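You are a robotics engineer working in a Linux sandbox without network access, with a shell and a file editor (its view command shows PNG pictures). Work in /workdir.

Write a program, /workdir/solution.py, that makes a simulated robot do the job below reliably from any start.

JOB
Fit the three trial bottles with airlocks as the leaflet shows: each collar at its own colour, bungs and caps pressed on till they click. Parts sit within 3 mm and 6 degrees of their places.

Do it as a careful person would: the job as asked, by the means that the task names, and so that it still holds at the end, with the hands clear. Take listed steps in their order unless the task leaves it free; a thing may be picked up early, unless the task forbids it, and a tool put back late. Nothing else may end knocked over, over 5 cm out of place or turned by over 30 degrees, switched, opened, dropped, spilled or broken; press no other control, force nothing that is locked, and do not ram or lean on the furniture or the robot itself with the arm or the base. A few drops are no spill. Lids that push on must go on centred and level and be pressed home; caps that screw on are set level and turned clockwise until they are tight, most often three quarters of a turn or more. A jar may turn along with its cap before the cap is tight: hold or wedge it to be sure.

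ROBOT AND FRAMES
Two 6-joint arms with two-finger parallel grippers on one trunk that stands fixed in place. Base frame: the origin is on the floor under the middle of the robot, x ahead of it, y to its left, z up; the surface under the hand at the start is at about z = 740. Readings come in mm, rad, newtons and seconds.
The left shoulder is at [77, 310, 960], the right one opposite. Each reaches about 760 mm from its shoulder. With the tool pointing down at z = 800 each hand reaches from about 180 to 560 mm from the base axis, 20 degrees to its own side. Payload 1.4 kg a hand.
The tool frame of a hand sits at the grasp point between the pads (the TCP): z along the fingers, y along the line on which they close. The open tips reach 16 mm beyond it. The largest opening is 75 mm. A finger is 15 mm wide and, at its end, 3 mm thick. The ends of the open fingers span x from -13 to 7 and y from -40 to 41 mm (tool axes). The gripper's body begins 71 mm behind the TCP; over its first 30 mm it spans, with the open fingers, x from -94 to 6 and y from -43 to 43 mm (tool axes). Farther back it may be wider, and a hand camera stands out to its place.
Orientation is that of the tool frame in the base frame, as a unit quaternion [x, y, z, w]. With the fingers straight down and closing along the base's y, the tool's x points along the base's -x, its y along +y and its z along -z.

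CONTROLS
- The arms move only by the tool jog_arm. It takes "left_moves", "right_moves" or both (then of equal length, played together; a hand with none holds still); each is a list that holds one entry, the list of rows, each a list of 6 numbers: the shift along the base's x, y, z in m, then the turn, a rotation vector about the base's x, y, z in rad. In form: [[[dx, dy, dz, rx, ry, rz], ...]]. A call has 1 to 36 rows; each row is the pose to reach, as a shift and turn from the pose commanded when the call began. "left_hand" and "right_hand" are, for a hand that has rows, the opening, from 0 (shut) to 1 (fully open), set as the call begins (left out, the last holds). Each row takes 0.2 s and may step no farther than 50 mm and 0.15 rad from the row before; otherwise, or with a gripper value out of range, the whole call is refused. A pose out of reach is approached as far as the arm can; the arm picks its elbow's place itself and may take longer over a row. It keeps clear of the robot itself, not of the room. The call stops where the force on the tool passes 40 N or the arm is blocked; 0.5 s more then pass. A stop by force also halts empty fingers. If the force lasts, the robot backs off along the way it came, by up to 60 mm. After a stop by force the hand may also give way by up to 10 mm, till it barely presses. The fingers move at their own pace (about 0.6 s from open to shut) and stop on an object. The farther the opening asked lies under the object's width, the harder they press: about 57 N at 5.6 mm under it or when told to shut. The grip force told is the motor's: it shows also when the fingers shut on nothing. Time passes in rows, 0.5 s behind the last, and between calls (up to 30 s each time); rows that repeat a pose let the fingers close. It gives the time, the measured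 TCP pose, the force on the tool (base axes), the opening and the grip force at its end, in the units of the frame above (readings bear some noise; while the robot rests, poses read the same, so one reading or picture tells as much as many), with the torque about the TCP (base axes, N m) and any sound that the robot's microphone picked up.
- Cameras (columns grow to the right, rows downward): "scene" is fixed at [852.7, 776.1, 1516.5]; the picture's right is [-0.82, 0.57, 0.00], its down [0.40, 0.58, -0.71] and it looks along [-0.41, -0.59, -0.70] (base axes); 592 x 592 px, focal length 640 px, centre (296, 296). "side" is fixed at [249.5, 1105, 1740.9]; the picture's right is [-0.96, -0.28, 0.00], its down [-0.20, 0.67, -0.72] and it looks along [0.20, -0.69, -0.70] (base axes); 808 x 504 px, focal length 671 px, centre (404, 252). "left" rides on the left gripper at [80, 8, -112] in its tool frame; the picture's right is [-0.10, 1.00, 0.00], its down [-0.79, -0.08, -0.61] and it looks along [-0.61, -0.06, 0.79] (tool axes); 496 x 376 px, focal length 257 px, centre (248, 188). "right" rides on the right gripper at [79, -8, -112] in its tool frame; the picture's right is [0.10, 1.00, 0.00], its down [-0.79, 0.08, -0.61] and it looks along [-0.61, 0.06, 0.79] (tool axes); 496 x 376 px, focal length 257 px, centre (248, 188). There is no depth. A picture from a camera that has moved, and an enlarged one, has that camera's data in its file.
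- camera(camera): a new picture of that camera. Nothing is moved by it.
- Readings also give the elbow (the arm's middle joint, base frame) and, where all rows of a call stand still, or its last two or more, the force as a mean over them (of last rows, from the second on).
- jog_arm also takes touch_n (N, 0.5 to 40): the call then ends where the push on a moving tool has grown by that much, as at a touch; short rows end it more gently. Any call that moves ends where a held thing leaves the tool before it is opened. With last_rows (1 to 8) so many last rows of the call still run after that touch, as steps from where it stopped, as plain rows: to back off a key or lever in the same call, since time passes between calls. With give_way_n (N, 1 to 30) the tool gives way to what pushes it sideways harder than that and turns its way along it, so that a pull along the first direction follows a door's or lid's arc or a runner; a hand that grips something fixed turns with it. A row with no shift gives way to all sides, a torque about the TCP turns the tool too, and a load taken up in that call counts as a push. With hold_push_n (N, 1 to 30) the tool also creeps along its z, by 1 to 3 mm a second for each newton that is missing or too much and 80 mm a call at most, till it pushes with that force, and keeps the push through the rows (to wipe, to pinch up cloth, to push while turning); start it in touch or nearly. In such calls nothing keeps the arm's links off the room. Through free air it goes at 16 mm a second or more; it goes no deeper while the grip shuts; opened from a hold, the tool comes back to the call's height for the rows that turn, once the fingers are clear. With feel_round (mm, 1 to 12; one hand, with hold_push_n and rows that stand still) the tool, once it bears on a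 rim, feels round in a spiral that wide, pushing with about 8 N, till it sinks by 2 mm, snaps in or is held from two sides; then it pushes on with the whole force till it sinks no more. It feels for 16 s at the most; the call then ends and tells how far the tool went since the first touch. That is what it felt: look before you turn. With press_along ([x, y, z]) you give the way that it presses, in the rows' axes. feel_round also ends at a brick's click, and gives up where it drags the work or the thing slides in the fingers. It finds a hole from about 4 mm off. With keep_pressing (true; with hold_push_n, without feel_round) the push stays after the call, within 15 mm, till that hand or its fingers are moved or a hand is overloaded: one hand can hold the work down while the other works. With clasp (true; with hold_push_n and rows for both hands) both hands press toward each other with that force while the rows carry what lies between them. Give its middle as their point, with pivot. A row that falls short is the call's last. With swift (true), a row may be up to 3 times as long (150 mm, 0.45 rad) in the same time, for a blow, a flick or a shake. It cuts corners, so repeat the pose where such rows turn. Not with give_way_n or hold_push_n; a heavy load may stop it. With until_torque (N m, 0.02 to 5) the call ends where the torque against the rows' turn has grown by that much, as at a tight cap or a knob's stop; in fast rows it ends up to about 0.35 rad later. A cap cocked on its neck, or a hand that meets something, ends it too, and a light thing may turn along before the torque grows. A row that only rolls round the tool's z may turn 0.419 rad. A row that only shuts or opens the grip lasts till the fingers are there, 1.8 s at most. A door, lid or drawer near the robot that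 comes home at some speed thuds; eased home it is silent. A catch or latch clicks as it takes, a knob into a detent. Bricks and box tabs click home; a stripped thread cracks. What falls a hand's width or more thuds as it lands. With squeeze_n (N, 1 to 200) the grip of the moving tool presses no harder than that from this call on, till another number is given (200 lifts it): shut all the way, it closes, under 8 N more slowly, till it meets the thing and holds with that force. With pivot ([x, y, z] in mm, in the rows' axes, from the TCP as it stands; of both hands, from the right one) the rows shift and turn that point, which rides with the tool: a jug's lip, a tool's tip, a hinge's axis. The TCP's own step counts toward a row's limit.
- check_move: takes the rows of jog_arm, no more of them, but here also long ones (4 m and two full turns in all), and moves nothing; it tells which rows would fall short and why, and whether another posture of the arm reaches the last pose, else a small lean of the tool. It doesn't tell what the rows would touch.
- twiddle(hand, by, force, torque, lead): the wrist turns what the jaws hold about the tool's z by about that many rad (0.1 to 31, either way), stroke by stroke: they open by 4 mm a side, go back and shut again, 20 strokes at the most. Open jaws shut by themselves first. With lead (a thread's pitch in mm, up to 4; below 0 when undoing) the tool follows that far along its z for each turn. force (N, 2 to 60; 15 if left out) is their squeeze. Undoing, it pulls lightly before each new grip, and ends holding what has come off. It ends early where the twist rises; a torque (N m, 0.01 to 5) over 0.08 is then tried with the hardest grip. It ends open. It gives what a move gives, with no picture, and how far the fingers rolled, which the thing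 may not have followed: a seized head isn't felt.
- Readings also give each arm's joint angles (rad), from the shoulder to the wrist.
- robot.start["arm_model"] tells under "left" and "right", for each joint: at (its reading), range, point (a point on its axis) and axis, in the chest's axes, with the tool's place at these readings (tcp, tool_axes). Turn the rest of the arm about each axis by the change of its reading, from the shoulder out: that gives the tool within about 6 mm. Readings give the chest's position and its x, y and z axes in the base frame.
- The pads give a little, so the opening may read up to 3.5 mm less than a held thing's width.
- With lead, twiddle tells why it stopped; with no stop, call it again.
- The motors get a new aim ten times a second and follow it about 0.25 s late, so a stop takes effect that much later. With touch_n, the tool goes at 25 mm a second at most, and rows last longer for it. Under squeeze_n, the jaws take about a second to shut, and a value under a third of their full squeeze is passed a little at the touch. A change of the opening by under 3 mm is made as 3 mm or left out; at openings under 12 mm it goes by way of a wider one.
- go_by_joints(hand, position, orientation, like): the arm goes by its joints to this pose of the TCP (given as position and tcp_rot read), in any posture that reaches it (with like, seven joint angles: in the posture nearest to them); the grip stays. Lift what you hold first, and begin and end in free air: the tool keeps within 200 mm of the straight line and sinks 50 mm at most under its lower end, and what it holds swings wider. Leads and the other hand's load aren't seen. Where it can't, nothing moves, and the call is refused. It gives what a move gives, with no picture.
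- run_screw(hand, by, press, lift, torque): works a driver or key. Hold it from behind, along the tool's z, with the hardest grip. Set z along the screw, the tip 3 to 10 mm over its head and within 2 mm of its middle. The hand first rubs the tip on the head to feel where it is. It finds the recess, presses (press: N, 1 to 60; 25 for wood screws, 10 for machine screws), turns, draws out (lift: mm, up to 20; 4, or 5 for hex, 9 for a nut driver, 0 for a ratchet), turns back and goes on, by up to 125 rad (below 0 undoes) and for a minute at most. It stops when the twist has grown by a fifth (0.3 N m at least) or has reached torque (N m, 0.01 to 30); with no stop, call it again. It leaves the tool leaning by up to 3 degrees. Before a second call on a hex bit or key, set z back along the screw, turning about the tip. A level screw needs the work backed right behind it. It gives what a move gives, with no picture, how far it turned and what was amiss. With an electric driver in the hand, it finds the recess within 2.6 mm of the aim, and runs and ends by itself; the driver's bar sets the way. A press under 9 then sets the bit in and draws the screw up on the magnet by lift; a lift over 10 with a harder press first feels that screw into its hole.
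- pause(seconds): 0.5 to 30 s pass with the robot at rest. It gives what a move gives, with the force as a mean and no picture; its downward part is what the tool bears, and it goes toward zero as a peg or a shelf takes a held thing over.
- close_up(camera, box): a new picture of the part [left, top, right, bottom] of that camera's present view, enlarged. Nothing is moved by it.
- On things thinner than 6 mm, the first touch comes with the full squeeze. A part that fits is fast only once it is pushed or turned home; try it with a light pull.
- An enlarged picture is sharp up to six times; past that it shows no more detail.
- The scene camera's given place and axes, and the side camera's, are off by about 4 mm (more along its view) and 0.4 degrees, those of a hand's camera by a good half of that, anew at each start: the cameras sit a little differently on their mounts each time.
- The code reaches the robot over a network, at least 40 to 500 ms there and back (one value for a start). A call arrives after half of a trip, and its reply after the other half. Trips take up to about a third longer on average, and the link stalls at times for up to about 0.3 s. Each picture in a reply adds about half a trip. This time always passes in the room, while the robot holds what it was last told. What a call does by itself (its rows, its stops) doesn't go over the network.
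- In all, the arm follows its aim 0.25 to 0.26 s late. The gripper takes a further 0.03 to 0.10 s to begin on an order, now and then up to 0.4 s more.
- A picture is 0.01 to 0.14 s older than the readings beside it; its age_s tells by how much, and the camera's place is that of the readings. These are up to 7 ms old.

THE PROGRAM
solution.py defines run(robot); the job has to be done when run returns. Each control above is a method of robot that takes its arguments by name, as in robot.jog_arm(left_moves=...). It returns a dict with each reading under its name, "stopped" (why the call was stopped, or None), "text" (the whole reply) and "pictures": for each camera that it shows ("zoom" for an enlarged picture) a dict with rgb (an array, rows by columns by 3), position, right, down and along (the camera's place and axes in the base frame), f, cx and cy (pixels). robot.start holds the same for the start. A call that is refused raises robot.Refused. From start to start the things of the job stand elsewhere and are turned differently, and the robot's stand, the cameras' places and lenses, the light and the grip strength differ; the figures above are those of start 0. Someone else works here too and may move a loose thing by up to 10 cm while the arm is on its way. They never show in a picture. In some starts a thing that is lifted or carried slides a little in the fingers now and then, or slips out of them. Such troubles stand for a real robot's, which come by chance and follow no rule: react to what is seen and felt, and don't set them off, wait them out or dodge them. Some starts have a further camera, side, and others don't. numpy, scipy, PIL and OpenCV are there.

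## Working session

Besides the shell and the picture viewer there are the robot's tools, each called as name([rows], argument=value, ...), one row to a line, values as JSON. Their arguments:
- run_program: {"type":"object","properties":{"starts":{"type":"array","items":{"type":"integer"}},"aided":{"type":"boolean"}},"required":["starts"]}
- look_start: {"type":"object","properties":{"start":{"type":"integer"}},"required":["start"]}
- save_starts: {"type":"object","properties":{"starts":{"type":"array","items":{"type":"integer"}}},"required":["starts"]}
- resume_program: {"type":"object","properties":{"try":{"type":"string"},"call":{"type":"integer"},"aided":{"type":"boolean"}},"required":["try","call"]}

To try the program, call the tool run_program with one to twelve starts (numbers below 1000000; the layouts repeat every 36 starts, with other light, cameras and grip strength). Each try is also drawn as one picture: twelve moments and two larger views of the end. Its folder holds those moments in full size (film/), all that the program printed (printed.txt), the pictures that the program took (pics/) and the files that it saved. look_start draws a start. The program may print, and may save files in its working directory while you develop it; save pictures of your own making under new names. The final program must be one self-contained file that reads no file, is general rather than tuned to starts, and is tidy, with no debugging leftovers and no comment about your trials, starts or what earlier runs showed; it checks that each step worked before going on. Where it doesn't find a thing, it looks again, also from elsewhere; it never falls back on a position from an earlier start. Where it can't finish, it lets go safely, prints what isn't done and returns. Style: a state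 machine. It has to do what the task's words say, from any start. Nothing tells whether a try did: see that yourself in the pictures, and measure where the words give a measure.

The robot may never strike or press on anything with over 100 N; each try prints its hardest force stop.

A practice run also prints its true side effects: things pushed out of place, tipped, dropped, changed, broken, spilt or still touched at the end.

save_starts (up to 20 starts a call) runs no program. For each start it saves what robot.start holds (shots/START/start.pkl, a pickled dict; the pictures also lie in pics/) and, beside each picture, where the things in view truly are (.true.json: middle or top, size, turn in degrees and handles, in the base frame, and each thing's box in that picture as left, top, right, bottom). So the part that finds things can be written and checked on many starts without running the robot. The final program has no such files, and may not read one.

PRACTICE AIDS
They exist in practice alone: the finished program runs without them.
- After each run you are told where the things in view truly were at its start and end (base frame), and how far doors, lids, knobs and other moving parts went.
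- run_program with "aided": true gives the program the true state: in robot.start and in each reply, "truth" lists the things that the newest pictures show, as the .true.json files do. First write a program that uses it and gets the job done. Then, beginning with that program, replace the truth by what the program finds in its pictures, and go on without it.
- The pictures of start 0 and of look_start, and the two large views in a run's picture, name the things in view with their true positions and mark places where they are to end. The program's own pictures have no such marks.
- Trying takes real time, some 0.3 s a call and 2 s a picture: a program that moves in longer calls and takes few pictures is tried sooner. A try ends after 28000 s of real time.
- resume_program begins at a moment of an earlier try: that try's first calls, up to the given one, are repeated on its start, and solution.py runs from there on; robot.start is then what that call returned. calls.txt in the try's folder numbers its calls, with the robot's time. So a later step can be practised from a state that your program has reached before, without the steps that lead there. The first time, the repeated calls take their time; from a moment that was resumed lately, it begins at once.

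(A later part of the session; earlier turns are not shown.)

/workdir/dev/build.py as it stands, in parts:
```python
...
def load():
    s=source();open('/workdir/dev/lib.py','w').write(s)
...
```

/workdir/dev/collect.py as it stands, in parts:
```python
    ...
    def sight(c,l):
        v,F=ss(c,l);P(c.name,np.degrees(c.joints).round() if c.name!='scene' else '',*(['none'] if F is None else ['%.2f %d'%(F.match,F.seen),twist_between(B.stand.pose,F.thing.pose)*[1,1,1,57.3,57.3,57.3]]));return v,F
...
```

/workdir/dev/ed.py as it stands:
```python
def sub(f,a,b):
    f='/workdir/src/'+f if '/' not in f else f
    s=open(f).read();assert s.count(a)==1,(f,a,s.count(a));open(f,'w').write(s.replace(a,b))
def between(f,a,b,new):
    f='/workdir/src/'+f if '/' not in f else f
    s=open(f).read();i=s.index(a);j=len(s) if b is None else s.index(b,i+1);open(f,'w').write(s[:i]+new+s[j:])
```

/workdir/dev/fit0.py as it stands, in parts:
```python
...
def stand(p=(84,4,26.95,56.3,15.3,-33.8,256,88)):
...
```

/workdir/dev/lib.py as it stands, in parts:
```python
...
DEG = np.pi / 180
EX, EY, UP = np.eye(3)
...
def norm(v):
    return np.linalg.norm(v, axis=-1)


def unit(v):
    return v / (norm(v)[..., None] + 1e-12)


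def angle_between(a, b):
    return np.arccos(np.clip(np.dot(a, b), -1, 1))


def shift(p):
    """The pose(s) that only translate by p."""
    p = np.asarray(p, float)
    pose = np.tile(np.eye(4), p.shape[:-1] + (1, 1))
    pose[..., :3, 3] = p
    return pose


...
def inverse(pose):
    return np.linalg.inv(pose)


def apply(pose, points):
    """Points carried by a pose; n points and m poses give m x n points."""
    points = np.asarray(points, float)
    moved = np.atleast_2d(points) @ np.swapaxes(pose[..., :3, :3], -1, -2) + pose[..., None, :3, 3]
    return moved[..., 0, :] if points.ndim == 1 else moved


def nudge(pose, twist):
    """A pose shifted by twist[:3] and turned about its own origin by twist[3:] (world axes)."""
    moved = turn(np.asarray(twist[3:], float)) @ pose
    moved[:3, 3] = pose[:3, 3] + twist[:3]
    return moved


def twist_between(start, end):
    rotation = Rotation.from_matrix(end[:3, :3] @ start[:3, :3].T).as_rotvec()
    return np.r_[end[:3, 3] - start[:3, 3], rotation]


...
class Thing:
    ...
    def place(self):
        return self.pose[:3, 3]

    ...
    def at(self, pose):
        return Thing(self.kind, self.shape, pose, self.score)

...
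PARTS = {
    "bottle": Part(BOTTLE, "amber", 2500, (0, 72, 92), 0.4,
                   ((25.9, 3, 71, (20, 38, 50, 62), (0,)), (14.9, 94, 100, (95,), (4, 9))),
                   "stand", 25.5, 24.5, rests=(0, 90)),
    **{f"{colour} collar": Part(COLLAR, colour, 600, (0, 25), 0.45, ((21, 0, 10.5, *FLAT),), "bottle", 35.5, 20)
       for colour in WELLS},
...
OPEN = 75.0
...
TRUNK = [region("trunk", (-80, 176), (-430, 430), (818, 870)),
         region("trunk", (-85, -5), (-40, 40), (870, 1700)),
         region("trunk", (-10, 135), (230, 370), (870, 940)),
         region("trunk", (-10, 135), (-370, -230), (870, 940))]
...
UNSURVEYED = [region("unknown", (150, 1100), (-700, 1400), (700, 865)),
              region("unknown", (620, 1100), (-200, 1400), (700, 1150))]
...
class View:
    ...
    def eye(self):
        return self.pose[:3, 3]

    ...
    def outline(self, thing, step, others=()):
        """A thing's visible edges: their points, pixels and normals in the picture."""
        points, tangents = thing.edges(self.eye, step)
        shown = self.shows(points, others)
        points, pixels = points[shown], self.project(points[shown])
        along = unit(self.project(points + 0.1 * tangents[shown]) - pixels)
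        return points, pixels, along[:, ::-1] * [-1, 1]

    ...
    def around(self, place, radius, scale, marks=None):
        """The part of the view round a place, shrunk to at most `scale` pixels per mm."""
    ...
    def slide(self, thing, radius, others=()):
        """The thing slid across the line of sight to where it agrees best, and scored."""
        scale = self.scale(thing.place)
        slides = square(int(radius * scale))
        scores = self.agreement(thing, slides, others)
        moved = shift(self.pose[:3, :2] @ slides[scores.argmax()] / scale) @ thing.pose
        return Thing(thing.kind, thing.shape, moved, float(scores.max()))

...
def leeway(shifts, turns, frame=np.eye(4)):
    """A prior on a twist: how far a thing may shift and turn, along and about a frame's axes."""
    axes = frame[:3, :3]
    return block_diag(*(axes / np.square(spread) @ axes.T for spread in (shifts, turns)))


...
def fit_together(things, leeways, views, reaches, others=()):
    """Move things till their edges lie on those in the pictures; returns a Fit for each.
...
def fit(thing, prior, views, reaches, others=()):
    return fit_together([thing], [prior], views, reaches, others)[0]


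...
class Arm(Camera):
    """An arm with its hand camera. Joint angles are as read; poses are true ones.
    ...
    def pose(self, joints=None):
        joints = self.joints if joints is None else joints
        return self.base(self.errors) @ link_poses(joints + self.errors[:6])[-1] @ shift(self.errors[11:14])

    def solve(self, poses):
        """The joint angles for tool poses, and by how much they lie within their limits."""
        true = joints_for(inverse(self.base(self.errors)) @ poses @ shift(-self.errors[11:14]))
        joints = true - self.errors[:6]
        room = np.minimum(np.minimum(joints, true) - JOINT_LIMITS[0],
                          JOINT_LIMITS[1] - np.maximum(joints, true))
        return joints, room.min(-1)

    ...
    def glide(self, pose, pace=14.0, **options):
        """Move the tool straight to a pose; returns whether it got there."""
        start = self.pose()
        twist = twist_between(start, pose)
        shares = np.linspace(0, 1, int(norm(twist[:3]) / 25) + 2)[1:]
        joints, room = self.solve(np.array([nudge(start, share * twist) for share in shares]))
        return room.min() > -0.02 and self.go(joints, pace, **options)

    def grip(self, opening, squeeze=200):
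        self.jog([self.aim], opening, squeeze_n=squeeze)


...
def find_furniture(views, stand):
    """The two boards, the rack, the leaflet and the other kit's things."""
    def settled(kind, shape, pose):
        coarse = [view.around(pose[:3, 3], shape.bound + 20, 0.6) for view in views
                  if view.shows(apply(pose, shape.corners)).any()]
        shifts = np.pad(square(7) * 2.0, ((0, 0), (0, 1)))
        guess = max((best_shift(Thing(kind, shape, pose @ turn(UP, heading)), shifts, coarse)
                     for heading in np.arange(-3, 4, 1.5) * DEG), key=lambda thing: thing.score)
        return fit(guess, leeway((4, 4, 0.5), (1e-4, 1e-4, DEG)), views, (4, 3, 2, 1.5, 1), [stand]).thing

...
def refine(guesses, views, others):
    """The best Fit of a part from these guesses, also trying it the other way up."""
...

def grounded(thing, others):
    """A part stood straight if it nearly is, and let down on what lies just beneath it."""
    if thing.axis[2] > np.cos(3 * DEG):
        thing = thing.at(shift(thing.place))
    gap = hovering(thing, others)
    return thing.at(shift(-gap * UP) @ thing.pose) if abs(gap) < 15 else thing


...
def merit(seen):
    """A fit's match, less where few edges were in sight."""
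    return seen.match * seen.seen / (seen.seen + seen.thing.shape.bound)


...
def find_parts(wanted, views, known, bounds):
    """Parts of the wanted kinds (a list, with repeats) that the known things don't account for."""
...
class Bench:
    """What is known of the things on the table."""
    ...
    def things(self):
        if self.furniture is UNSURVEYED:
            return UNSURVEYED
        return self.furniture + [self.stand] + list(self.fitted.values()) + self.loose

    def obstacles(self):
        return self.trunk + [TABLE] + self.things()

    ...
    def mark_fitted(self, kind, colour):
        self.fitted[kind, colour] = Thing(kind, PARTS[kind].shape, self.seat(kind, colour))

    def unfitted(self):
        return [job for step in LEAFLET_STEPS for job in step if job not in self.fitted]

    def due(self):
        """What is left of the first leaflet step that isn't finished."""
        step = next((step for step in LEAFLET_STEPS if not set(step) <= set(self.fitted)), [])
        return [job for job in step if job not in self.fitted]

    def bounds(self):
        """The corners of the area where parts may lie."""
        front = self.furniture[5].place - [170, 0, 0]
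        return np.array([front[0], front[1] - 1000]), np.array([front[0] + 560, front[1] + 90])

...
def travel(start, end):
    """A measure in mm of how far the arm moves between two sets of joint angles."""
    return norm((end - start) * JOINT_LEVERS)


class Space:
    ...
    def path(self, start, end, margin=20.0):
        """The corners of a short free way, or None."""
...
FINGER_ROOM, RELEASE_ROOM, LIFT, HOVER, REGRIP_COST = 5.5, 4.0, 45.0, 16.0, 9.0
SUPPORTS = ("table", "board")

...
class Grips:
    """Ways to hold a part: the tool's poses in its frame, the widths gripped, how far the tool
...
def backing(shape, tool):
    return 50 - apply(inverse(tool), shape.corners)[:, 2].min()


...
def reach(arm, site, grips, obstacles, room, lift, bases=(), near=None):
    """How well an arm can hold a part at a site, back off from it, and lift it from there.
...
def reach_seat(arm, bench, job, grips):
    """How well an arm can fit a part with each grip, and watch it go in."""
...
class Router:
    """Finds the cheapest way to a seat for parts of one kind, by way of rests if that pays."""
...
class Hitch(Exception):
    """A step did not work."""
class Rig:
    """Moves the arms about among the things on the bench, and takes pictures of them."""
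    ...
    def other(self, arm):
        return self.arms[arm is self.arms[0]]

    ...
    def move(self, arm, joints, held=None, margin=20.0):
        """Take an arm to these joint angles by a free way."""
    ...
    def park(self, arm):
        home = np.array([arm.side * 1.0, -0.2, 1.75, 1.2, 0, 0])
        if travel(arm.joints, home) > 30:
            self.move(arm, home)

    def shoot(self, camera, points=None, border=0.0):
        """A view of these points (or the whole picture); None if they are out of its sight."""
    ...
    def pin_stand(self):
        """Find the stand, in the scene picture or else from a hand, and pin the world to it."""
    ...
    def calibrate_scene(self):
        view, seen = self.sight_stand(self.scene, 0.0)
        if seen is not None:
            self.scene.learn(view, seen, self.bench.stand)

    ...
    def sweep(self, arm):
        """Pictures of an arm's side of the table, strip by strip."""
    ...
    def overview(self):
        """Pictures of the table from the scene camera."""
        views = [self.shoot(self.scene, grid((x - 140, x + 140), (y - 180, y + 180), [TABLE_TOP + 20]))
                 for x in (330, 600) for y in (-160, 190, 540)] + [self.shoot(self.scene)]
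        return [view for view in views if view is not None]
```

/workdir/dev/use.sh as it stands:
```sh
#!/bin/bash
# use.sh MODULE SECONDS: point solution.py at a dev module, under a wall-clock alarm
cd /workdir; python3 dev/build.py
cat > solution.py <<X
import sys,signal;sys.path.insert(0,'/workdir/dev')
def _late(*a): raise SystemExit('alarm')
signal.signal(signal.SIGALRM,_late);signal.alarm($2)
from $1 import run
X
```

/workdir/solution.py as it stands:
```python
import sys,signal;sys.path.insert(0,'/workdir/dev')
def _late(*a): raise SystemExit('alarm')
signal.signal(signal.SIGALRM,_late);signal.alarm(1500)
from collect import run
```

```bash
cd /workdir/dev; cat > ../src/80_job.py <<'E'
# ---------------------------------------------------------------------------------------------
# The job, as a state machine
# ---------------------------------------------------------------------------------------------

class Job:
    """Each state is a method that does one step, checks it, and returns the next state."""

    def __init__(self, robot):
        self.bench = Bench()
        self.rig = Rig(robot, self.bench)
        self.router = self.route = self.held = None
        self.hitches = 0

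    def run(self):
        state = self.calibrate
        while state is not None:
            state = self.step(state)

    def step(self, state):
        try:
            return state()
        except Hitch as hitch:
            print(f"Hitch: {hitch}")
            self.hitches += 1
            return self.recover if self.hitches < 3 else None

    @property
    def arm(self):
        return self.route.arm

    def calibrate(self):
        rig = self.rig
        for arm in rig.arms:
            rig.park(arm)
        rig.pin_stand()
        rig.calibrate_scene()
        for arm in rig.arms:
            rig.calibrate(arm)
            rig.park(arm)
        offset = shift(np.mean([arm.errors[6:9] for arm in rig.arms], axis=0))
        self.bench.trunk = [thing.at(offset @ thing.pose) for thing in TRUNK]
        return self.survey

    def survey(self):
        rig, bench = self.rig, self.bench
        views = rig.sweep(rig.arms[0]) + rig.sweep(rig.arms[1]) + rig.overview()
        bench.furniture, bench.loose = find_furniture(views, bench.stand), []
        bench.loose = find_parts([kind for kind, _ in bench.unfitted()], views, bench.things(), bench.bounds())
        return self.choose

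    def choose(self):
        """Decide which part is moved next, by which arm, and where to."""
        kinds = dict.fromkeys(kind for kind, _ in self.bench.due())
        if not kinds:
            return self.finish
        routers = {kind: Router(self.rig.arms, self.bench, kind) for kind in kinds}
        routes = [routers[thing.kind].route(thing) for thing in self.bench.loose if thing.kind in kinds]
        self.route = min(routes, key=lambda route: route.cost, default=None)
        if self.route is None or not np.isfinite(self.route.cost):
            raise Hitch(f"no {' or '.join(kinds)} is in reach")
        self.router = routers[self.route.thing.kind]
        return self.approach

    def approach(self):
        """Bring the hand before the part, and look again till the grip is settled."""
        rig = self.rig
        for _ in range(4):
            arm, route = self.arm, self.route
            rig.park(rig.other(arm))
            arm.grip(min(route.width + 2 * FINGER_ROOM, OPEN))
            rig.move(arm, arm.solve(route.tool @ shift(-route.back * UP))[0])
            self.route = self.router.route(self.inspect(arm, route.thing), keep=arm)
            if not np.isfinite(self.route.cost):
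                raise Hitch(f"the {route.thing.kind} can't be gripped")
            ready = arm.solve(self.route.tool @ shift(-self.route.back * UP))[0]
            if self.arm is arm and travel(arm.joints, ready) < 25 and self.route.width == route.width:
                return self.pick
        raise Hitch(f"the {route.thing.kind} would not stay in place")

    def inspect(self, arm, thing):
        """A loose part as it truly lies. A small difference is put down to the arm's error."""
        rig, bench = self.rig, self.bench
        others = [other for other in bench.things() if other is not thing]
        screens = [other for other in others if other.kind != "kit"]
        own, far = rig.shoot(arm, thing.corners, 22), rig.shoot(rig.scene, thing.corners, 22)
        if own is None:
            raise Hitch(f"the {thing.kind} is out of the hand's sight")
        own.doubt = 0.05
        views = [own] + ([] if far is None else [far])
        for view in views[1:]:
            view.doubt = 5.0
        seen = look_closely(thing, views, screens)
        if merit(seen) < PARTS[thing.kind].sure:
            raise Hitch(f"the {thing.kind} is not where it was")
        found = grounded(seen.thing, screens)
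        moved = found.place - thing.place
        if norm(moved[:2]) < 10:
            found = found.at(shift(-moved * [1, 1, 0]) @ found.pose)
        arm.trim = arm.trim + found.place - seen.thing.place
        bench.loose[bench.loose.index(thing)] = found
        return found

    def pick(self):
        arm, route, thing = self.arm, self.route, self.route.thing
        if not (arm.glide(route.tool @ shift(-0.3 * route.back * UP)) and arm.glide(route.tool, 7)):
            raise Hitch(f"the hand was stopped before the {thing.kind}")
        arm.grip(0, SQUEEZE)
        if not -5 < arm.width - route.width < 3:
            raise Hitch(f"the {thing.kind} is not in the grip")
        self.held = thing.at(inverse(arm.pose()) @ thing.pose)
        self.bench.loose.remove(thing)
        arm.glide(shift(LIFT * UP) @ arm.pose())
        arm.trim = np.zeros(3)
        return self.carry

    def in_hand(self):
        return self.held.at(self.arm.pose() @ self.held.pose)

    def check_grip(self):
        if self.arm.width < self.route.width - 6:
            self.held = None
            raise Hitch(f"the {self.route.thing.kind} slipped out of the grip")

    def carry(self):
        """See how the part sits in the fingers, and take it to above its seat or rest."""
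        arm, route, rig = self.arm, self.route, self.rig
        self.check_grip()
        view = rig.shoot(arm, self.in_hand().corners, 8)
        view.doubt = 0.05
        seen = fit(self.in_hand(), leeway((2, 0.5, 2), np.array([1.5, 5, 1.5]) * DEG, arm.pose()), [view], (3, 2, 1.5, 1, 0.6))
        self.held = seen.thing.at(inverse(arm.pose()) @ seen.thing.pose)
        tool = inverse(self.held.pose)
        grips = Grips(tool[None], np.array([route.width]), np.array([backing(self.held.shape, tool)]), np.zeros(1))
        if route.job is None:
            found, height = reach(arm, route.rest, grips, self.bench.obstacles(), RELEASE_ROOM, LIFT), LIFT
        else:
            part = PARTS[self.held.kind]
            found, height = reach_seat(arm, self.bench, route.job, grips), part.depth - part.drop + HOVER
        if not np.isfinite(found.costs[0]):
            raise Hitch(f"the {self.held.kind} sits badly in the grip")
        route.tool, route.back = found.tools[0], grips.backs[0]
        rig.move(arm, arm.solve(shift((height + 14) * UP) @ route.tool)[0], self.held)
        arm.glide(shift(height * UP) @ route.tool, 7)
        self.check_grip()
        return self.put_down if route.job is None else self.align

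    def measure(self, base, wide):
        """Fit the held part and its base together; returns the base as this arm sees it."""
        arm, rig, held = self.arm, self.rig, self.in_hand()
        points = np.vstack([held.corners, held.corners - (PARTS[held.kind].depth + 20) * UP])
        views = [view for view in (rig.shoot(arm, points, 10), rig.shoot(rig.scene, points, 10)) if view]
        views[0].doubt = 0.05
        others = [thing for thing in self.bench.fitted.values() if thing.kind != base.kind or norm(thing.place - base.place) > 30]
        reaches = (3, 2, 1.5, 1, 0.7, 0.5) if wide else (1.5, 1, 0.7, 0.5)
        if wide:
            coarse = views[0].around(held.place - 30 * UP, held.shape.bound + 45, 1.5)
            base = coarse.slide(base, 9, others + [held])
        held, base = fit_together([held, base], [leeway((1.5, 0.5, 1.5), np.array([1.5, 3, 1.5]) * DEG, arm.pose()),
                                                 leeway(3, DEG)], views, reaches, others)
        self.held = held.thing.at(inverse(arm.pose()) @ held.thing.pose)
        return base.thing

    def goal(self, base):
        """The tool's pose that seats the held part on its base as seen."""
        kind, colour = self.route.job
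        seat = base.pose @ inverse(self.bench.base(kind, colour).pose) @ self.bench.seat(kind, colour)
        held = self.in_hand()
        lean = np.cross(held.axis, seat[:3, 2])
        return nudge(held.pose, np.r_[seat[:3, 3] - held.place, lean]) @ inverse(self.held.pose), seat[:3, 2]

    def align(self):
        """Bring the part to just over its seat, by sight."""
        arm, part = self.arm, PARTS[self.held.kind]
        self.base = self.bench.base(*self.route.job)
        for look in range(4):
            self.base = self.measure(self.base, wide=look == 0)
            tool, up = self.goal(self.base)
            off = twist_between(arm.pose(), tool)
            if look and norm(np.cross(off[:3] + np.cross(off[3:], self.in_hand().place - arm.pose()[:3, 3]), up)) < 0.7:
                break
            arm.glide(shift((part.depth + 7 - 1.5 * look) * up) @ tool, 5)
        return self.insert

    def insert(self):
        arm, part = self.arm, PARTS[self.held.kind]
        tool, up = self.goal(self.base)
        arm.glide(shift(part.drop * up) @ tool, 4)
        if part.clicks:
            for deeper in range(2, 24, 3):
                arm.glide(shift(-deeper * up) @ tool, 3)
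                if "click" in arm.reply["text"] or arm.reply["stopped"]:
                    break
            arm.glide(arm.pose(), 3)
        return self.release

    def release(self):
        arm = self.arm
        arm.grip(self.route.width + 2 * RELEASE_ROOM)
        self.held = None
        self.bench.mark_fitted(*self.route.job)
        arm.glide(arm.pose() @ shift(-self.route.back * UP))
        return self.choose

    def put_down(self):
        arm, route = self.arm, self.route
        arm.glide(shift(8 * UP) @ route.tool)
        arm.glide(shift(-2 * UP) @ route.tool, 3)
        arm.grip(route.width + 2 * RELEASE_ROOM)
        self.bench.loose.append(self.held.at(route.rest))
        self.held = None
        arm.glide(arm.pose() @ shift(-route.back * UP))
        return self.choose

    def recover(self):
        return None

    def finish(self):
        for arm in self.rig.arms:
            self.rig.park(arm)


def run(robot):
    Job(robot).run()
E
python3 - <<'E'
from ed import *
sub('65_grasping.py','SUPPORTS =','SQUEEZE = 35\nSUPPORTS =')
sub('50_finding.py','def grounded(','''def look_closely(thing, views, others):
    """The Fit of a part that lies about where it is thought to, from a near first view."""
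    bound, towards = thing.shape.bound, unit(views[0].eye - thing.place)
    coarse = views[0].around(thing.place, bound + 20, 30 / bound)
    poses = [nudge(thing.pose, np.r_[nearer * towards, turns * 9 * DEG]) for nearer in (-7, 0, 7)
             for turns in np.vstack([np.zeros(3), np.eye(3), -np.eye(3)])]
    guesses = sorted((coarse.slide(thing.at(pose), 13, others) for pose in poses), key=lambda guess: -guess.score)
    seen = refine(guesses[:2], views, others)
    return fit(seen.thing, leeway(3, 5 * DEG), views, (1, 0.7, 0.5), others)


def grounded(''')
E
cat > drive.py <<'E'
"""Development driver: logs, overlays and checkpoints round the Job."""
import lib,pickle,time,os,sys,json,traceback
from lib import *
np.set_printoptions(precision=1,suppress=True,linewidth=200)
U=np.array([1,1,1,57.3,57.3,57.3])
class Proxy:
    def __init__(s,robot): s.r=robot;s.start=robot.start;s.Refused=robot.Refused;s.n=0;s.last=None
    def __getattr__(s,k):
        if k.startswith('__'): raise AttributeError(k)
        def call(**kw): s.n+=1;s.last=getattr(s.r,k)(**kw);return s.last
        return call
class Pk(pickle.Pickler):
    def persistent_id(s,o):
        if isinstance(o,Proxy): return 'robot'
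        if o is UNSURVEYED: return 'UNSURVEYED'
        if isinstance(o,(Lathe,Block)): return next((k for k,v in vars(lib).items() if v is o),None)
def unpickle(f,robot=None):
    class Up(pickle.Unpickler):
        def persistent_load(s,k): return robot if k=='robot' else getattr(lib,k)
    return Up(open(f,'rb')).load()
def overlay(name,things,views,others=()):
    ims=[]
    for v in views:
        im=v.rgb.copy()
        for i,t in enumerate(things):
            for u in v.outline(t,t.shape.step*1.3,list(others)+[x for x in things if x is not t])[1]: cv2.circle(im,(int(u[0]),int(u[1])),1,[(0,255,0),(255,0,255),(0,255,255)][i%3],-1)
        ims.append(cv2.resize(im,None,fx=376/im.shape[0],fy=376/im.shape[0],interpolation=cv2.INTER_AREA))
    if ims: cv2.imwrite(name,np.hstack(ims)[...,::-1])
def run(robot):
    out=open('out.txt','w');R=Proxy(robot);os.makedirs('ov',exist_ok=True);os.makedirs('ck',exist_ok=True)
    def P(*a): print(*a,file=out,flush=True)
    lib.print=lambda *a:(P('##',*a),print(*a))
    cfg=json.load(open('/workdir/tmp/cfg.json')) if os.path.exists('/workdir/tmp/cfg.json') else {}
    if robot.start['clock']>1:
        job,name,R.n=unpickle(cfg['resume'],R);state=getattr(job,name)
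    else: job=Job(R);state=job.calibrate
    cur=['']
    jog=Arm.jog
    def jog2(a,path,opening=None,**kw):
        r=jog(a,path,opening,**kw);t=a.reply['text'];extra=[l for l in t.split('\n') if not l.startswith(('left_','right_','clock','chest','left joints','right joints'))]
        if extra or cur[0] in cfg.get('verbose',[]):
            P('    jog',R.n,a.name[0],a.pose()[:3,3],'lag',twist_between(a.pose(),a.pose(path[-1]))[:3],'F',np.array(a.reply[a.name+'_force']),'w',a.width,a.reply[a.name+'_grip_force'],*extra)
        return r
    Arm.jog=jog2
    ft=lib.fit_together;last=[None]
    def ft2(things,pr,views,reaches,others=()):
        F=ft(things,pr,views,reaches,others);last[0]=(things,F,views,others)
        if sys._getframe(1).f_globals is vars(lib) and {sys._getframe(1).f_code.co_name,sys._getframe(2).f_code.co_name}&{'measure','carry','look_closely','examine','regard'}:
            nm='%04d_%s_%s'%(R.n,cur[0],F[0].thing.kind.split()[-1]);overlay('ov/%s.jpg'%nm,[f.thing for f in F],views,others)
            P('    fit',R.n,*['%s m%.2f/%d d%s'%(f.thing.kind,f.match,f.seen,twist_between(t.pose,f.thing.pose)*U) for t,f in zip(things,F)],
              *(['rel',apply(inverse(F[1].thing.pose),F[0].thing.place),'%.1f deg'%(angle_between(F[0].thing.axis,F[1].thing.axis)/DEG)] if len(F)>1 else []))
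        return F
    lib.fit_together=ft2
    fp=lib.find_parts
    def fp2(w,V,known,b):
        if len(V)>15 and not os.path.exists('data.pkl'):
            pickle.dump(([('scene' if v.size[0]==592 else 'hand',v.picture,v.pose,v.screens[4:]) for v in V],job.bench.stand.pose,{a.name:(a.errors,a.sightings,a.mount) for a in job.rig.arms},job.rig.scene.errors),open('data.pkl','wb'))
        r=fp(w,V,known,b);P('    found',len(V),'; '.join('%s %s t%d %.2f'%(t.kind,t.place.round().astype(int),angle_between(t.axis,UP)/DEG,t.score) for t in r));return r
    lib.find_parts=fp2
    t0=time.time()
    while state is not None:
        cur[0]=state.__name__;n0=R.n
        if cur[0] in('choose','align','insert','recover','carry','approach','check','survey'): Pk(open('ck/%04d_%s.pkl'%(R.n,cur[0]),'wb')).dump((job,cur[0],R.n))
        P('%s call %d t=%.0f real=%.0f cpu=%.0f'%(cur[0],R.n,max(a.reply['clock'] for a in job.rig.arms),time.time()-t0,time.process_time()))
        state=job.step(state);r=job.route
        if cur[0] in('choose','approach') and r is not None and state is not None and state.__name__!='recover':
            P('    route %s %s t%d %s cost %.1f slant %d tilt %d back %d trim %s ->'%(r.thing.kind,r.thing.place,angle_between(r.thing.axis,UP)/DEG,r.arm.name,r.cost,angle_between(-r.tool[:3,2],r.thing.axis)/DEG,angle_between(-r.tool[:3,2],UP)/DEG,r.back,r.arm.trim),r.job or r.rest[:3,2:].T.ravel())
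        if cfg.get('until') and len(job.bench.fitted)>=cfg['until'] and state is not None and state.__name__=='choose': state=job.finish
    P('END fitted',len(job.bench.fitted),'hitches',job.hitches,'real=%.0f cpu=%.0f'%(time.time()-t0,time.process_time()))
E
echo '{"verbose":["pick","insert","release","align","put_down"]}' > ../tmp/cfg.json; ./use.sh drive 1500; python3 -c "import drive"
```

```text
(no output)
```

run_program(starts=[7])

```text
start 7: the program ran to its end; ended at 397 s after 222 calls; force stops 0; side effects: trial bung0 is still touched; picture: runs/017_start7/film.png
truly, at the start (base frame, mm): trial bottle stand middle [473.0, 154.0, 755.0], turned -78.0 degrees; amber bottle middle [613.0, 531.0, 800.0], turned -95.0 degrees; red collar middle [532.0, 464.0, 755.0], turned -4.0 degrees; airlock body middle [515.0, -179.0, 781.0], turned -145.0 degrees; airlock bell middle [449.0, -17.0, 763.0], turned 164.0 degrees; amber bottle middle [648.0, 450.0, 800.0], turned 104.0 degrees; yellow collar middle [514.0, 377.0, 755.0], turned -95.0 degrees; airlock body middle [667.0, -225.0, 771.0], turned 88.0 degrees; airlock bell middle [445.0, -129.0, 763.0], turned 156.0 degrees; amber bottle middle [623.0, 341.0, 800.0], turned -140.0 degrees; green collar middle [541.0, 551.0, 755.0], turned -126.0 degrees; airlock body middle [677.0, -178.0, 771.0], turned 177.0 degrees; airlock bell middle [654.0, -31.0, 753.0], turned -172.0 degrees; bung middle [429.0, 536.0, 763.0], turned 90.0 degrees; airlock cap middle [359.0, -55.0, 745.0], turned -34.0 degrees; bung middle [442.0, 464.0, 763.0], turned -95.0 degrees
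truly, at the end (base frame, mm): trial bottle stand middle [473.0, 154.0, 755.0], turned -78.0 degrees; amber bottle middle [460.0, 238.0, 800.0], turned -127.0 degrees; red collar middle [461.0, 237.0, 835.0], turned 38.0 degrees; airlock body middle [515.0, -179.0, 781.0], turned -145.0 degrees; airlock bell middle [449.0, -17.0, 763.0], turned 164.0 degrees; amber bottle middle [493.0, 73.0, 800.0], turned 110.0 degrees; yellow collar middle [477.0, 154.0, 835.0], turned 117.0 degrees; airlock body middle [667.0, -225.0, 771.0], turned 88.0 degrees; airlock bell middle [445.0, -129.0, 763.0], turned 156.0 degrees; amber bottle middle [478.0, 155.0, 800.0], turned -158.0 degrees; green collar middle [493.0, 73.0, 835.0], turned -159.0 degrees; airlock body middle [677.0, -178.0, 771.0], turned 177.0 degrees; airlock bell middle [654.0, -31.0, 753.0], turned -172.0 degrees; bung middle [430.0, 537.0, 763.0], turned 90.0 degrees; airlock cap middle [359.0, -55.0, 745.0], turned -34.0 degrees; bung middle [442.0, 464.0, 762.0], turned -95.0 degrees
Hitch: the bung is not in the grip
```

```bash
cd /workdir; sed 's/  */ /g' runs/017_start7/out.txt | cut -c1-220 | head -70
```

```text
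calibrate call 0 t=0 real=0 cpu=0
survey call 38 t=136 real=102 cpu=30
 found 31 bottle [627 343 799] t0 0.48; bottle [615 531 799] t0 0.56; bottle [650 451 799] t0 0.55; red collar [532 463 755] t0 0.64; yellow collar [513 375 755] t0 0.67; green collar [540 551 755] t0 0.70; bung [440 461
choose call 77 t=173 real=164 cpu=66
 route bottle [626.7 343.4 799.4] t0 left cost 2.9 slant 35 tilt 35 back 105 trim [0. 0. 0.] -> ('bottle', 'yellow')
approach call 77 t=173 real=165 cpu=66
 fit 81 bottle m0.43/1743 d[-0.1 -0.1 0.1 -0.1 -0.4 -0. ]
 route bottle [626.7 343.4 799.5] t0 left cost 3.0 slant 35 tilt 35 back 105 trim [3.2 3.1 0.9] -> ('bottle', 'yellow')
pick call 81 t=209 real=182 cpu=67
 jog 82 l [606.2 343.3 825.7] lag [ 3.9 0.3 -0.9] F [-5.9 -0.1 2.3] w 62.9 0.0
 jog 83 l [625.4 343.6 800.2] lag [ 3.1 0.3 -1.2] F [-10.2 -1.4 2.4] w 62.9 0.0
 jog 84 l [628.5 343.4 800.9] lag [-0.1 0.5 -2. ] F [-12.5 -1.7 -0.1] w 51.0 31.8
 jog 85 l [626.8 343.5 843.4] lag [ 2.2 -0.2 5.4] F [ 0.8 -0.2 -5. ] w 51.0 31.5
carry call 85 t=218 real=190 cpu=67
 fit 86 bottle m0.41/658 d[ 0.9 -0.4 0.9 0.6 2. -0. ]
align call 88 t=222 real=194 cpu=67
 fit 90 bottle m0.41/834 d[-1. 0.5 0.1 -0.3 -0.9 -0. ] stand m0.76/1844 d[-1.3 0.1 1.2 -0.2 0.1 -0.1] rel [-2.1 1.3 78.3] 0.3 deg
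 jog 91 l [478.2 151.3 827.5] lag [ 4.4 -3.2 1.3] F [-5.3 1.7 1.2] w 51.0 31.8
 fit 93 bottle m0.41/834 d[ 0.1 0. 0. -0.1 -0.1 -0. ] stand m0.78/1840 d[-0. 0.2 0.5 -0.3 0.2 -0.1] rel [ 0.7 4.4 72. ] 0.2 deg
 jog 94 l [477.7 151.8 826.4] lag [ 3.4 -1.8 0.4] F [-0.1 -1. 1.8] w 51.0 31.5
 fit 96 bottle m0.41/823 d[-0.2 0.3 0.1 -0.2 -0.1 -0. ] stand m0.75/1852 d[-0.2 0.6 -0.1 0. 0. 0. ] rel [ 0.3 4.1 71. ] 0.2 deg
insert call 96 t=225 real=200 cpu=67
 jog 97 l [478.6 151.5 799.7] lag [ 2.1 -1. -3.8] F [-9. 2.1 12.5] w 51.0 31.7
release call 97 t=228 real=203 cpu=67
 jog 98 l [479.1 150.9 796.9] lag [ 1.6 -0.4 -1. ] F [-3.4 0.6 3. ] w 59.8 0.1
 jog 99 l [421.5 170.4 880.2] lag [-4. 0.8 -0.1] F [ 5.6 -1.7 -2.2] w 59.8 0.1
choose call 99 t=233 real=206 cpu=67
 route bottle [615.5 530.7 799.4] t0 left cost 3.0 slant 36 tilt 36 back 105 trim [0. 0. 0.] -> ('bottle', 'red')
approach call 99 t=233 real=207 cpu=68
 fit 103 bottle m0.51/1599 d[-0.2 -0. 0.2 0.1 -0.3 -0. ]
 route bottle [615.5 530.7 799.5] t0 left cost 3.1 slant 35 tilt 35 back 105 trim [3.8 0.5 0.7] -> ('bottle', 'red')
pick call 103 t=238 real=210 cpu=68
 jog 104 l [597.9 526.7 823.5] lag [-1.3 -1. -3.6] F [-11.8 -5.1 0. ] w 62.9 0.0
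 jog 105 l [615.5 530.4 797.2] lag [-1.2 -0.1 -3.2] F [-8. -1.8 1.8] w 62.9 0.1
 jog 106 l [616.3 530.7 797.2] lag [-2. -0.4 -3.2] F [1.1 1.4 3.1] w 51.0 31.8
 jog 107 l [613.5 530.7 838.7] lag [3. 0.2 5.1] F [ 2.7 0.8 -4.1] w 51.0 31.0
carry call 107 t=246 real=216 cpu=68
 fit 108 bottle m0.36/676 d[-1.8 -0.9 1.2 0.2 0.3 -0. ]
align call 110 t=251 real=221 cpu=68
 fit 112 bottle m0.43/818 d[ 0.1 0.3 -0.4 0.4 0.5 -0. ] stand m0.72/1630 d[-1.3 1.1 1.7 -0. 0.3 0.2] rel [-83. 6.1 80.3] 0.6 deg
 jog 113 l [459.4 235.9 822.6] lag [ 2.9 -2.8 0.6] F [-0.2 0.2 2.2] w 51.0 31.4
 fit 115 bottle m0.43/816 d[-0.4 0.2 0.4 -0. 0.1 -0. ] stand m0.69/1727 d[-1. 0.1 0.7 -0.2 -0.1 -0.1] rel [-85.3 4.6 70.7] 0.5 deg
 jog 116 l [458.2 234. 821.1] lag [ 4.4 -2.8 3.9] F [ 2.9 -0.1 -2.3] w 51.0 31.7
 fit 118 bottle m0.39/825 d[ 0.5 -0.3 0. -0.1 0. 0. ] stand m0.53/1785 d[-0.6 -1.2 0.9 0.1 0.3 0. ] rel [-84.7 4. 68. ] 0.6 deg
insert call 118 t=255 real=227 cpu=69
 jog 119 l [458. 234.1 797.1] lag [ 3.8 -0.9 -2.3] F [-9.3 0.4 10.4] w 51.0 31.5
release call 119 t=258 real=230 cpu=69
 jog 120 l [460.9 233.1 796. ] lag [ 1. 0.1 -1.3] F [0.3 0.4 2.8] w 60.2 0.1
 jog 121 l [398.2 251.3 882.8] lag [-2.3 0.3 -0.1] F [ 2.4 -1.2 -1.1] w 60.2 0.0
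choose call 121 t=263 real=233 cpu=69
 route bottle [650.2 450.9 799.4] t0 left cost 3.5 slant 35 tilt 36 back 105 trim [0. 0. 0.] -> ('bottle', 'green')
approach call 121 t=263 real=233 cpu=69
 fit 125 bottle m0.50/1555 d[-0. 0. 0. 0.1 -0.3 -0. ]
 route bottle [650.2 450.9 799.5] t0 left cost 3.9 slant 35 tilt 35 back 105 trim [ 3.1 -0.1 0.8] -> ('bottle', 'green')
pick call 125 t=267 real=236 cpu=69
 jog 126 l [635.2 444.7 824.8] lag [-3.2 -0.3 -4.2] F [-13.1 -4.5 0.3] w 63.2 0.0
 jog 127 l [652.3 449.5 799.7] lag [-2.6 0.2 -4.9] F [-11.8 -3.4 2.4] w 63.2 0.0
 jog 128 l [652.9 449.4 799.9] lag [-3.2 0.3 -5.1] F [-9.6 -2.2 1.7] w 51.0 34.6
 jog 129 l [652.5 448.1 839.9] lag [-0. 0.9 5.5] F [ 3.4 0.6 -4.6] w 51.0 34.2
carry call 129 t=276 real=242 cpu=69
 fit 130 bottle m0.38/667 d[ 0.6 -2. 0.3 -0.3 1.9 -0. ]
align call 132 t=281 real=247 cpu=69
 fit 134 bottle m0.40/811 d[-1.3 -0.2 0.4 -0. -1.6 0. ] stand m0.80/1085 d[-0.4 0.4 0.1 -0.5 0.1 -0.1] rel [85.7 3.2 80.6] 1.9 deg
 jog 135 l [496.9 70.9 823.4] lag [-0.7 0.7 -1.3] F [-6.7 3.4 0.6] w 51.0 34.7
 fit 137 bottle m0.40/811 d[-0.6 0. 0.2 -0.4 -0.1 0. ] stand m0.83/1260 d[-0.4 -0.1 0.3 0.1 -0.2 -0.1] rel [84.1 2.6 69.4] 0.7 deg
 jog 138 l [498.4 69.8 824.6] lag [5. 0.8 3.2] F [ 4. -2.4 -1.3] w 51.0 34.6
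 fit 140 bottle m0.35/805 d[-0.5 0. -0.1 -0.8 -1.3 -0. ] stand m0.64/1245 d[-0.5 -1.7 0.9 0.1 -0.1 -0. ] rel [83.7 4.4 69.7] 1.8 deg
insert call 140 t=285 real=254 cpu=70
 jog 141 l [498.9 69.8 799.7] lag [ 3.3 -1.4 -3.9] F [-9.7 4. 7.7] w 51.0 35.1
release call 141 t=289 real=257 cpu=70
```

```bash
cd /workdir; ls; wc -l src/*.py; cat dev/use.sh; cat dev/build.py; cat dev/drive.py; cat dev/ed.py
```

```text
dev
pics
runs
shots
solution.py
src
start0
tmp
   20 src/00_head.py
  291 src/10_geometry.py
  126 src/20_shapes.py
  248 src/30_vision.py
  227 src/40_robot.py
  263 src/50_finding.py
   57 src/55_bench.py
   89 src/60_planning.py
  177 src/65_grasping.py
  133 src/70_rig.py
  223 src/80_job.py
 1854 total
#!/bin/bash
# use.sh MODULE SECONDS: point solution.py at a dev module, under a wall-clock alarm
cd /workdir; python3 dev/build.py
cat > solution.py <<X
import sys,signal;sys.path.insert(0,'/workdir/dev')
def _late(*a): raise SystemExit('alarm')
signal.signal(signal.SIGALRM,_late);signal.alarm($2)
from $1 import run
X
import glob,sys
def source(): return '\n\n'.join(open(f).read().rstrip('\n')+'\n' for f in sorted(glob.glob('/workdir/src/[0-9]*.py')))
def load():
    s=source();open('/workdir/dev/lib.py','w').write(s)
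if __name__=='__main__':
    load()
    if len(sys.argv)>1: open('/workdir/solution.py','w').write(source())
"""Development driver: logs, overlays and checkpoints round the Job."""
import lib,pickle,time,os,sys,json,traceback
from lib import *
np.set_printoptions(precision=1,suppress=True,linewidth=200)
U=np.array([1,1,1,57.3,57.3,57.3])
class Proxy:
    def __init__(s,robot): s.r=robot;s.start=robot.start;s.Refused=robot.Refused;s.n=0;s.last=None
    def __getattr__(s,k):
        if k.startswith('__'): raise AttributeError(k)
        def call(**kw): s.n+=1;s.last=getattr(s.r,k)(**kw);return s.last
        return call
class Pk(pickle.Pickler):
    def persistent_id(s,o):
        if isinstance(o,Proxy): return 'robot'
        if o is UNSURVEYED: return 'UNSURVEYED'
        if isinstance(o,(Lathe,Block)): return next((k for k,v in vars(lib).items() if v is o),None)
def unpickle(f,robot=None):
    class Up(pickle.Unpickler):
        def persistent_load(s,k): return robot if k=='robot' else getattr(lib,k)
    return Up(open(f,'rb')).load()
def overlay(name,things,views,others=()):
    ims=[]
    for v in views:
        im=v.rgb.copy()
        for i,t in enumerate(things):
            for u in v.outline(t,t.shape.step*1.3,list(others)+[x for x in things if x is not t])[1]: cv2.circle(im,(int(u[0]),int(u[1])),1,[(0,255,0),(255,0,255),(0,255,255)][i%3],-1)
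        ims.append(cv2.resize(im,None,fx=376/im.shape[0],fy=376/im.shape[0],interpolation=cv2.INTER_AREA))
    if ims: cv2.imwrite(name,np.hstack(ims)[...,::-1])
def run(robot):
    out=open('out.txt','w');R=Proxy(robot);os.makedirs('ov',exist_ok=True);os.makedirs('ck',exist_ok=True)
    def P(*a): print(*a,file=out,flush=True)
    lib.print=lambda *a:(P('##',*a),print(*a))
    cfg=json.load(open('/workdir/tmp/cfg.json')) if os.path.exists('/workdir/tmp/cfg.json') else {}
    if robot.start['clock']>1:
        job,name,R.n=unpickle(cfg['resume'],R);state=getattr(job,name)
    else: job=Job(R);state=job.calibrate
    cur=['']
    jog=Arm.jog
    def jog2(a,path,opening=None,**kw):
        r=jog(a,path,opening,**kw);t=a.reply['text'];extra=[l for l in t.split('\n') if not l.startswith(('left_','right_','clock','chest','left joints','right joints'))]
        if extra or cur[0] in cfg.get('verbose',[]):
            P('    jog',R.n,a.name[0],a.pose()[:3,3],'lag',twist_between(a.pose(),a.pose(path[-1]))[:3],'F',np.array(a.reply[a.name+'_force']),'w',a.width,a.reply[a.name+'_grip_force'],*extra)
        return r
    Arm.jog=jog2
    ft=lib.fit_together;last=[None]
    def ft2(things,pr,views,reaches,others=()):
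        F=ft(things,pr,views,reaches,others);last[0]=(things,F,views,others)
        if sys._getframe(1).f_globals is vars(lib) and {sys._getframe(1).f_code.co_name,sys._getframe(2).f_code.co_name}&{'measure','carry','look_closely','examine','regard'}:
            nm='%04d_%s_%s'%(R.n,cur[0],F[0].thing.kind.split()[-1]);overlay('ov/%s.jpg'%nm,[f.thing for f in F],views,others)
            P('    fit',R.n,*['%s m%.2f/%d d%s'%(f.thing.kind,f.match,f.seen,twist_between(t.pose,f.thing.pose)*U) for t,f in zip(things,F)],
              *(['rel',apply(inverse(F[1].thing.pose),F[0].thing.place),'%.1f deg'%(angle_between(F[0].thing.axis,F[1].thing.axis)/DEG)] if len(F)>1 else []))
        return F
    lib.fit_together=ft2
    fp=lib.find_parts
    def fp2(w,V,known,b):
        if len(V)>15 and not os.path.exists('data.pkl'):
            pickle.dump(([('scene' if v.size[0]==592 else 'hand',v.picture,v.pose,v.screens[4:]) for v in V],job.bench.stand.pose,{a.name:(a.errors,a.sightings,a.mount) for a in job.rig.arms},job.rig.scene.errors),open('data.pkl','wb'))
        r=fp(w,V,known,b);P('    found',len(V),'; '.join('%s %s t%d %.2f'%(t.kind,t.place.round().astype(int),angle_between(t.axis,UP)/DEG,t.score) for t in r));return r
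    lib.find_parts=fp2
    t0=time.time()
    while state is not None:
        cur[0]=state.__name__;n0=R.n
        if cur[0] in('choose','align','insert','recover','carry','approach','check','survey'): Pk(open('ck/%04d_%s.pkl'%(R.n,cur[0]),'wb')).dump((job,cur[0],R.n))
        P('%s call %d t=%.0f real=%.0f cpu=%.0f'%(cur[0],R.n,max(a.reply['clock'] for a in job.rig.arms),time.time()-t0,time.process_time()))
        state=job.step(state);r=job.route
        if cur[0] in('choose','approach') and r is not None and state is not None and state.__name__!='recover':
            P('    route %s %s t%d %s cost %.1f slant %d tilt %d back %d trim %s ->'%(r.thing.kind,r.thing.place,angle_between(r.thing.axis,UP)/DEG,r.arm.name,r.cost,angle_between(-r.tool[:3,2],r.thing.axis)/DEG,angle_between(-r.tool[:3,2],UP)/DEG,r.back,r.arm.trim),r.job or r.rest[:3,2:].T.ravel())
        if cfg.get('until') and len(job.bench.fitted)>=cfg['until'] and state is not None and state.__name__=='choose': state=job.finish
    P('END fitted',len(job.bench.fitted),'hitches',job.hitches,'real=%.0f cpu=%.0f'%(time.time()-t0,time.process_time()))
def sub(f,a,b):
    f='/workdir/src/'+f if '/' not in f else f
    s=open(f).read();assert s.count(a)==1,(f,a,s.count(a));open(f,'w').write(s.replace(a,b))
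def between(f,a,b,new):
    f='/workdir/src/'+f if '/' not in f else f
    s=open(f).read();i=s.index(a);j=len(s) if b is None else s.index(b,i+1);open(f,'w').write(s[:i]+new+s[j:])
```

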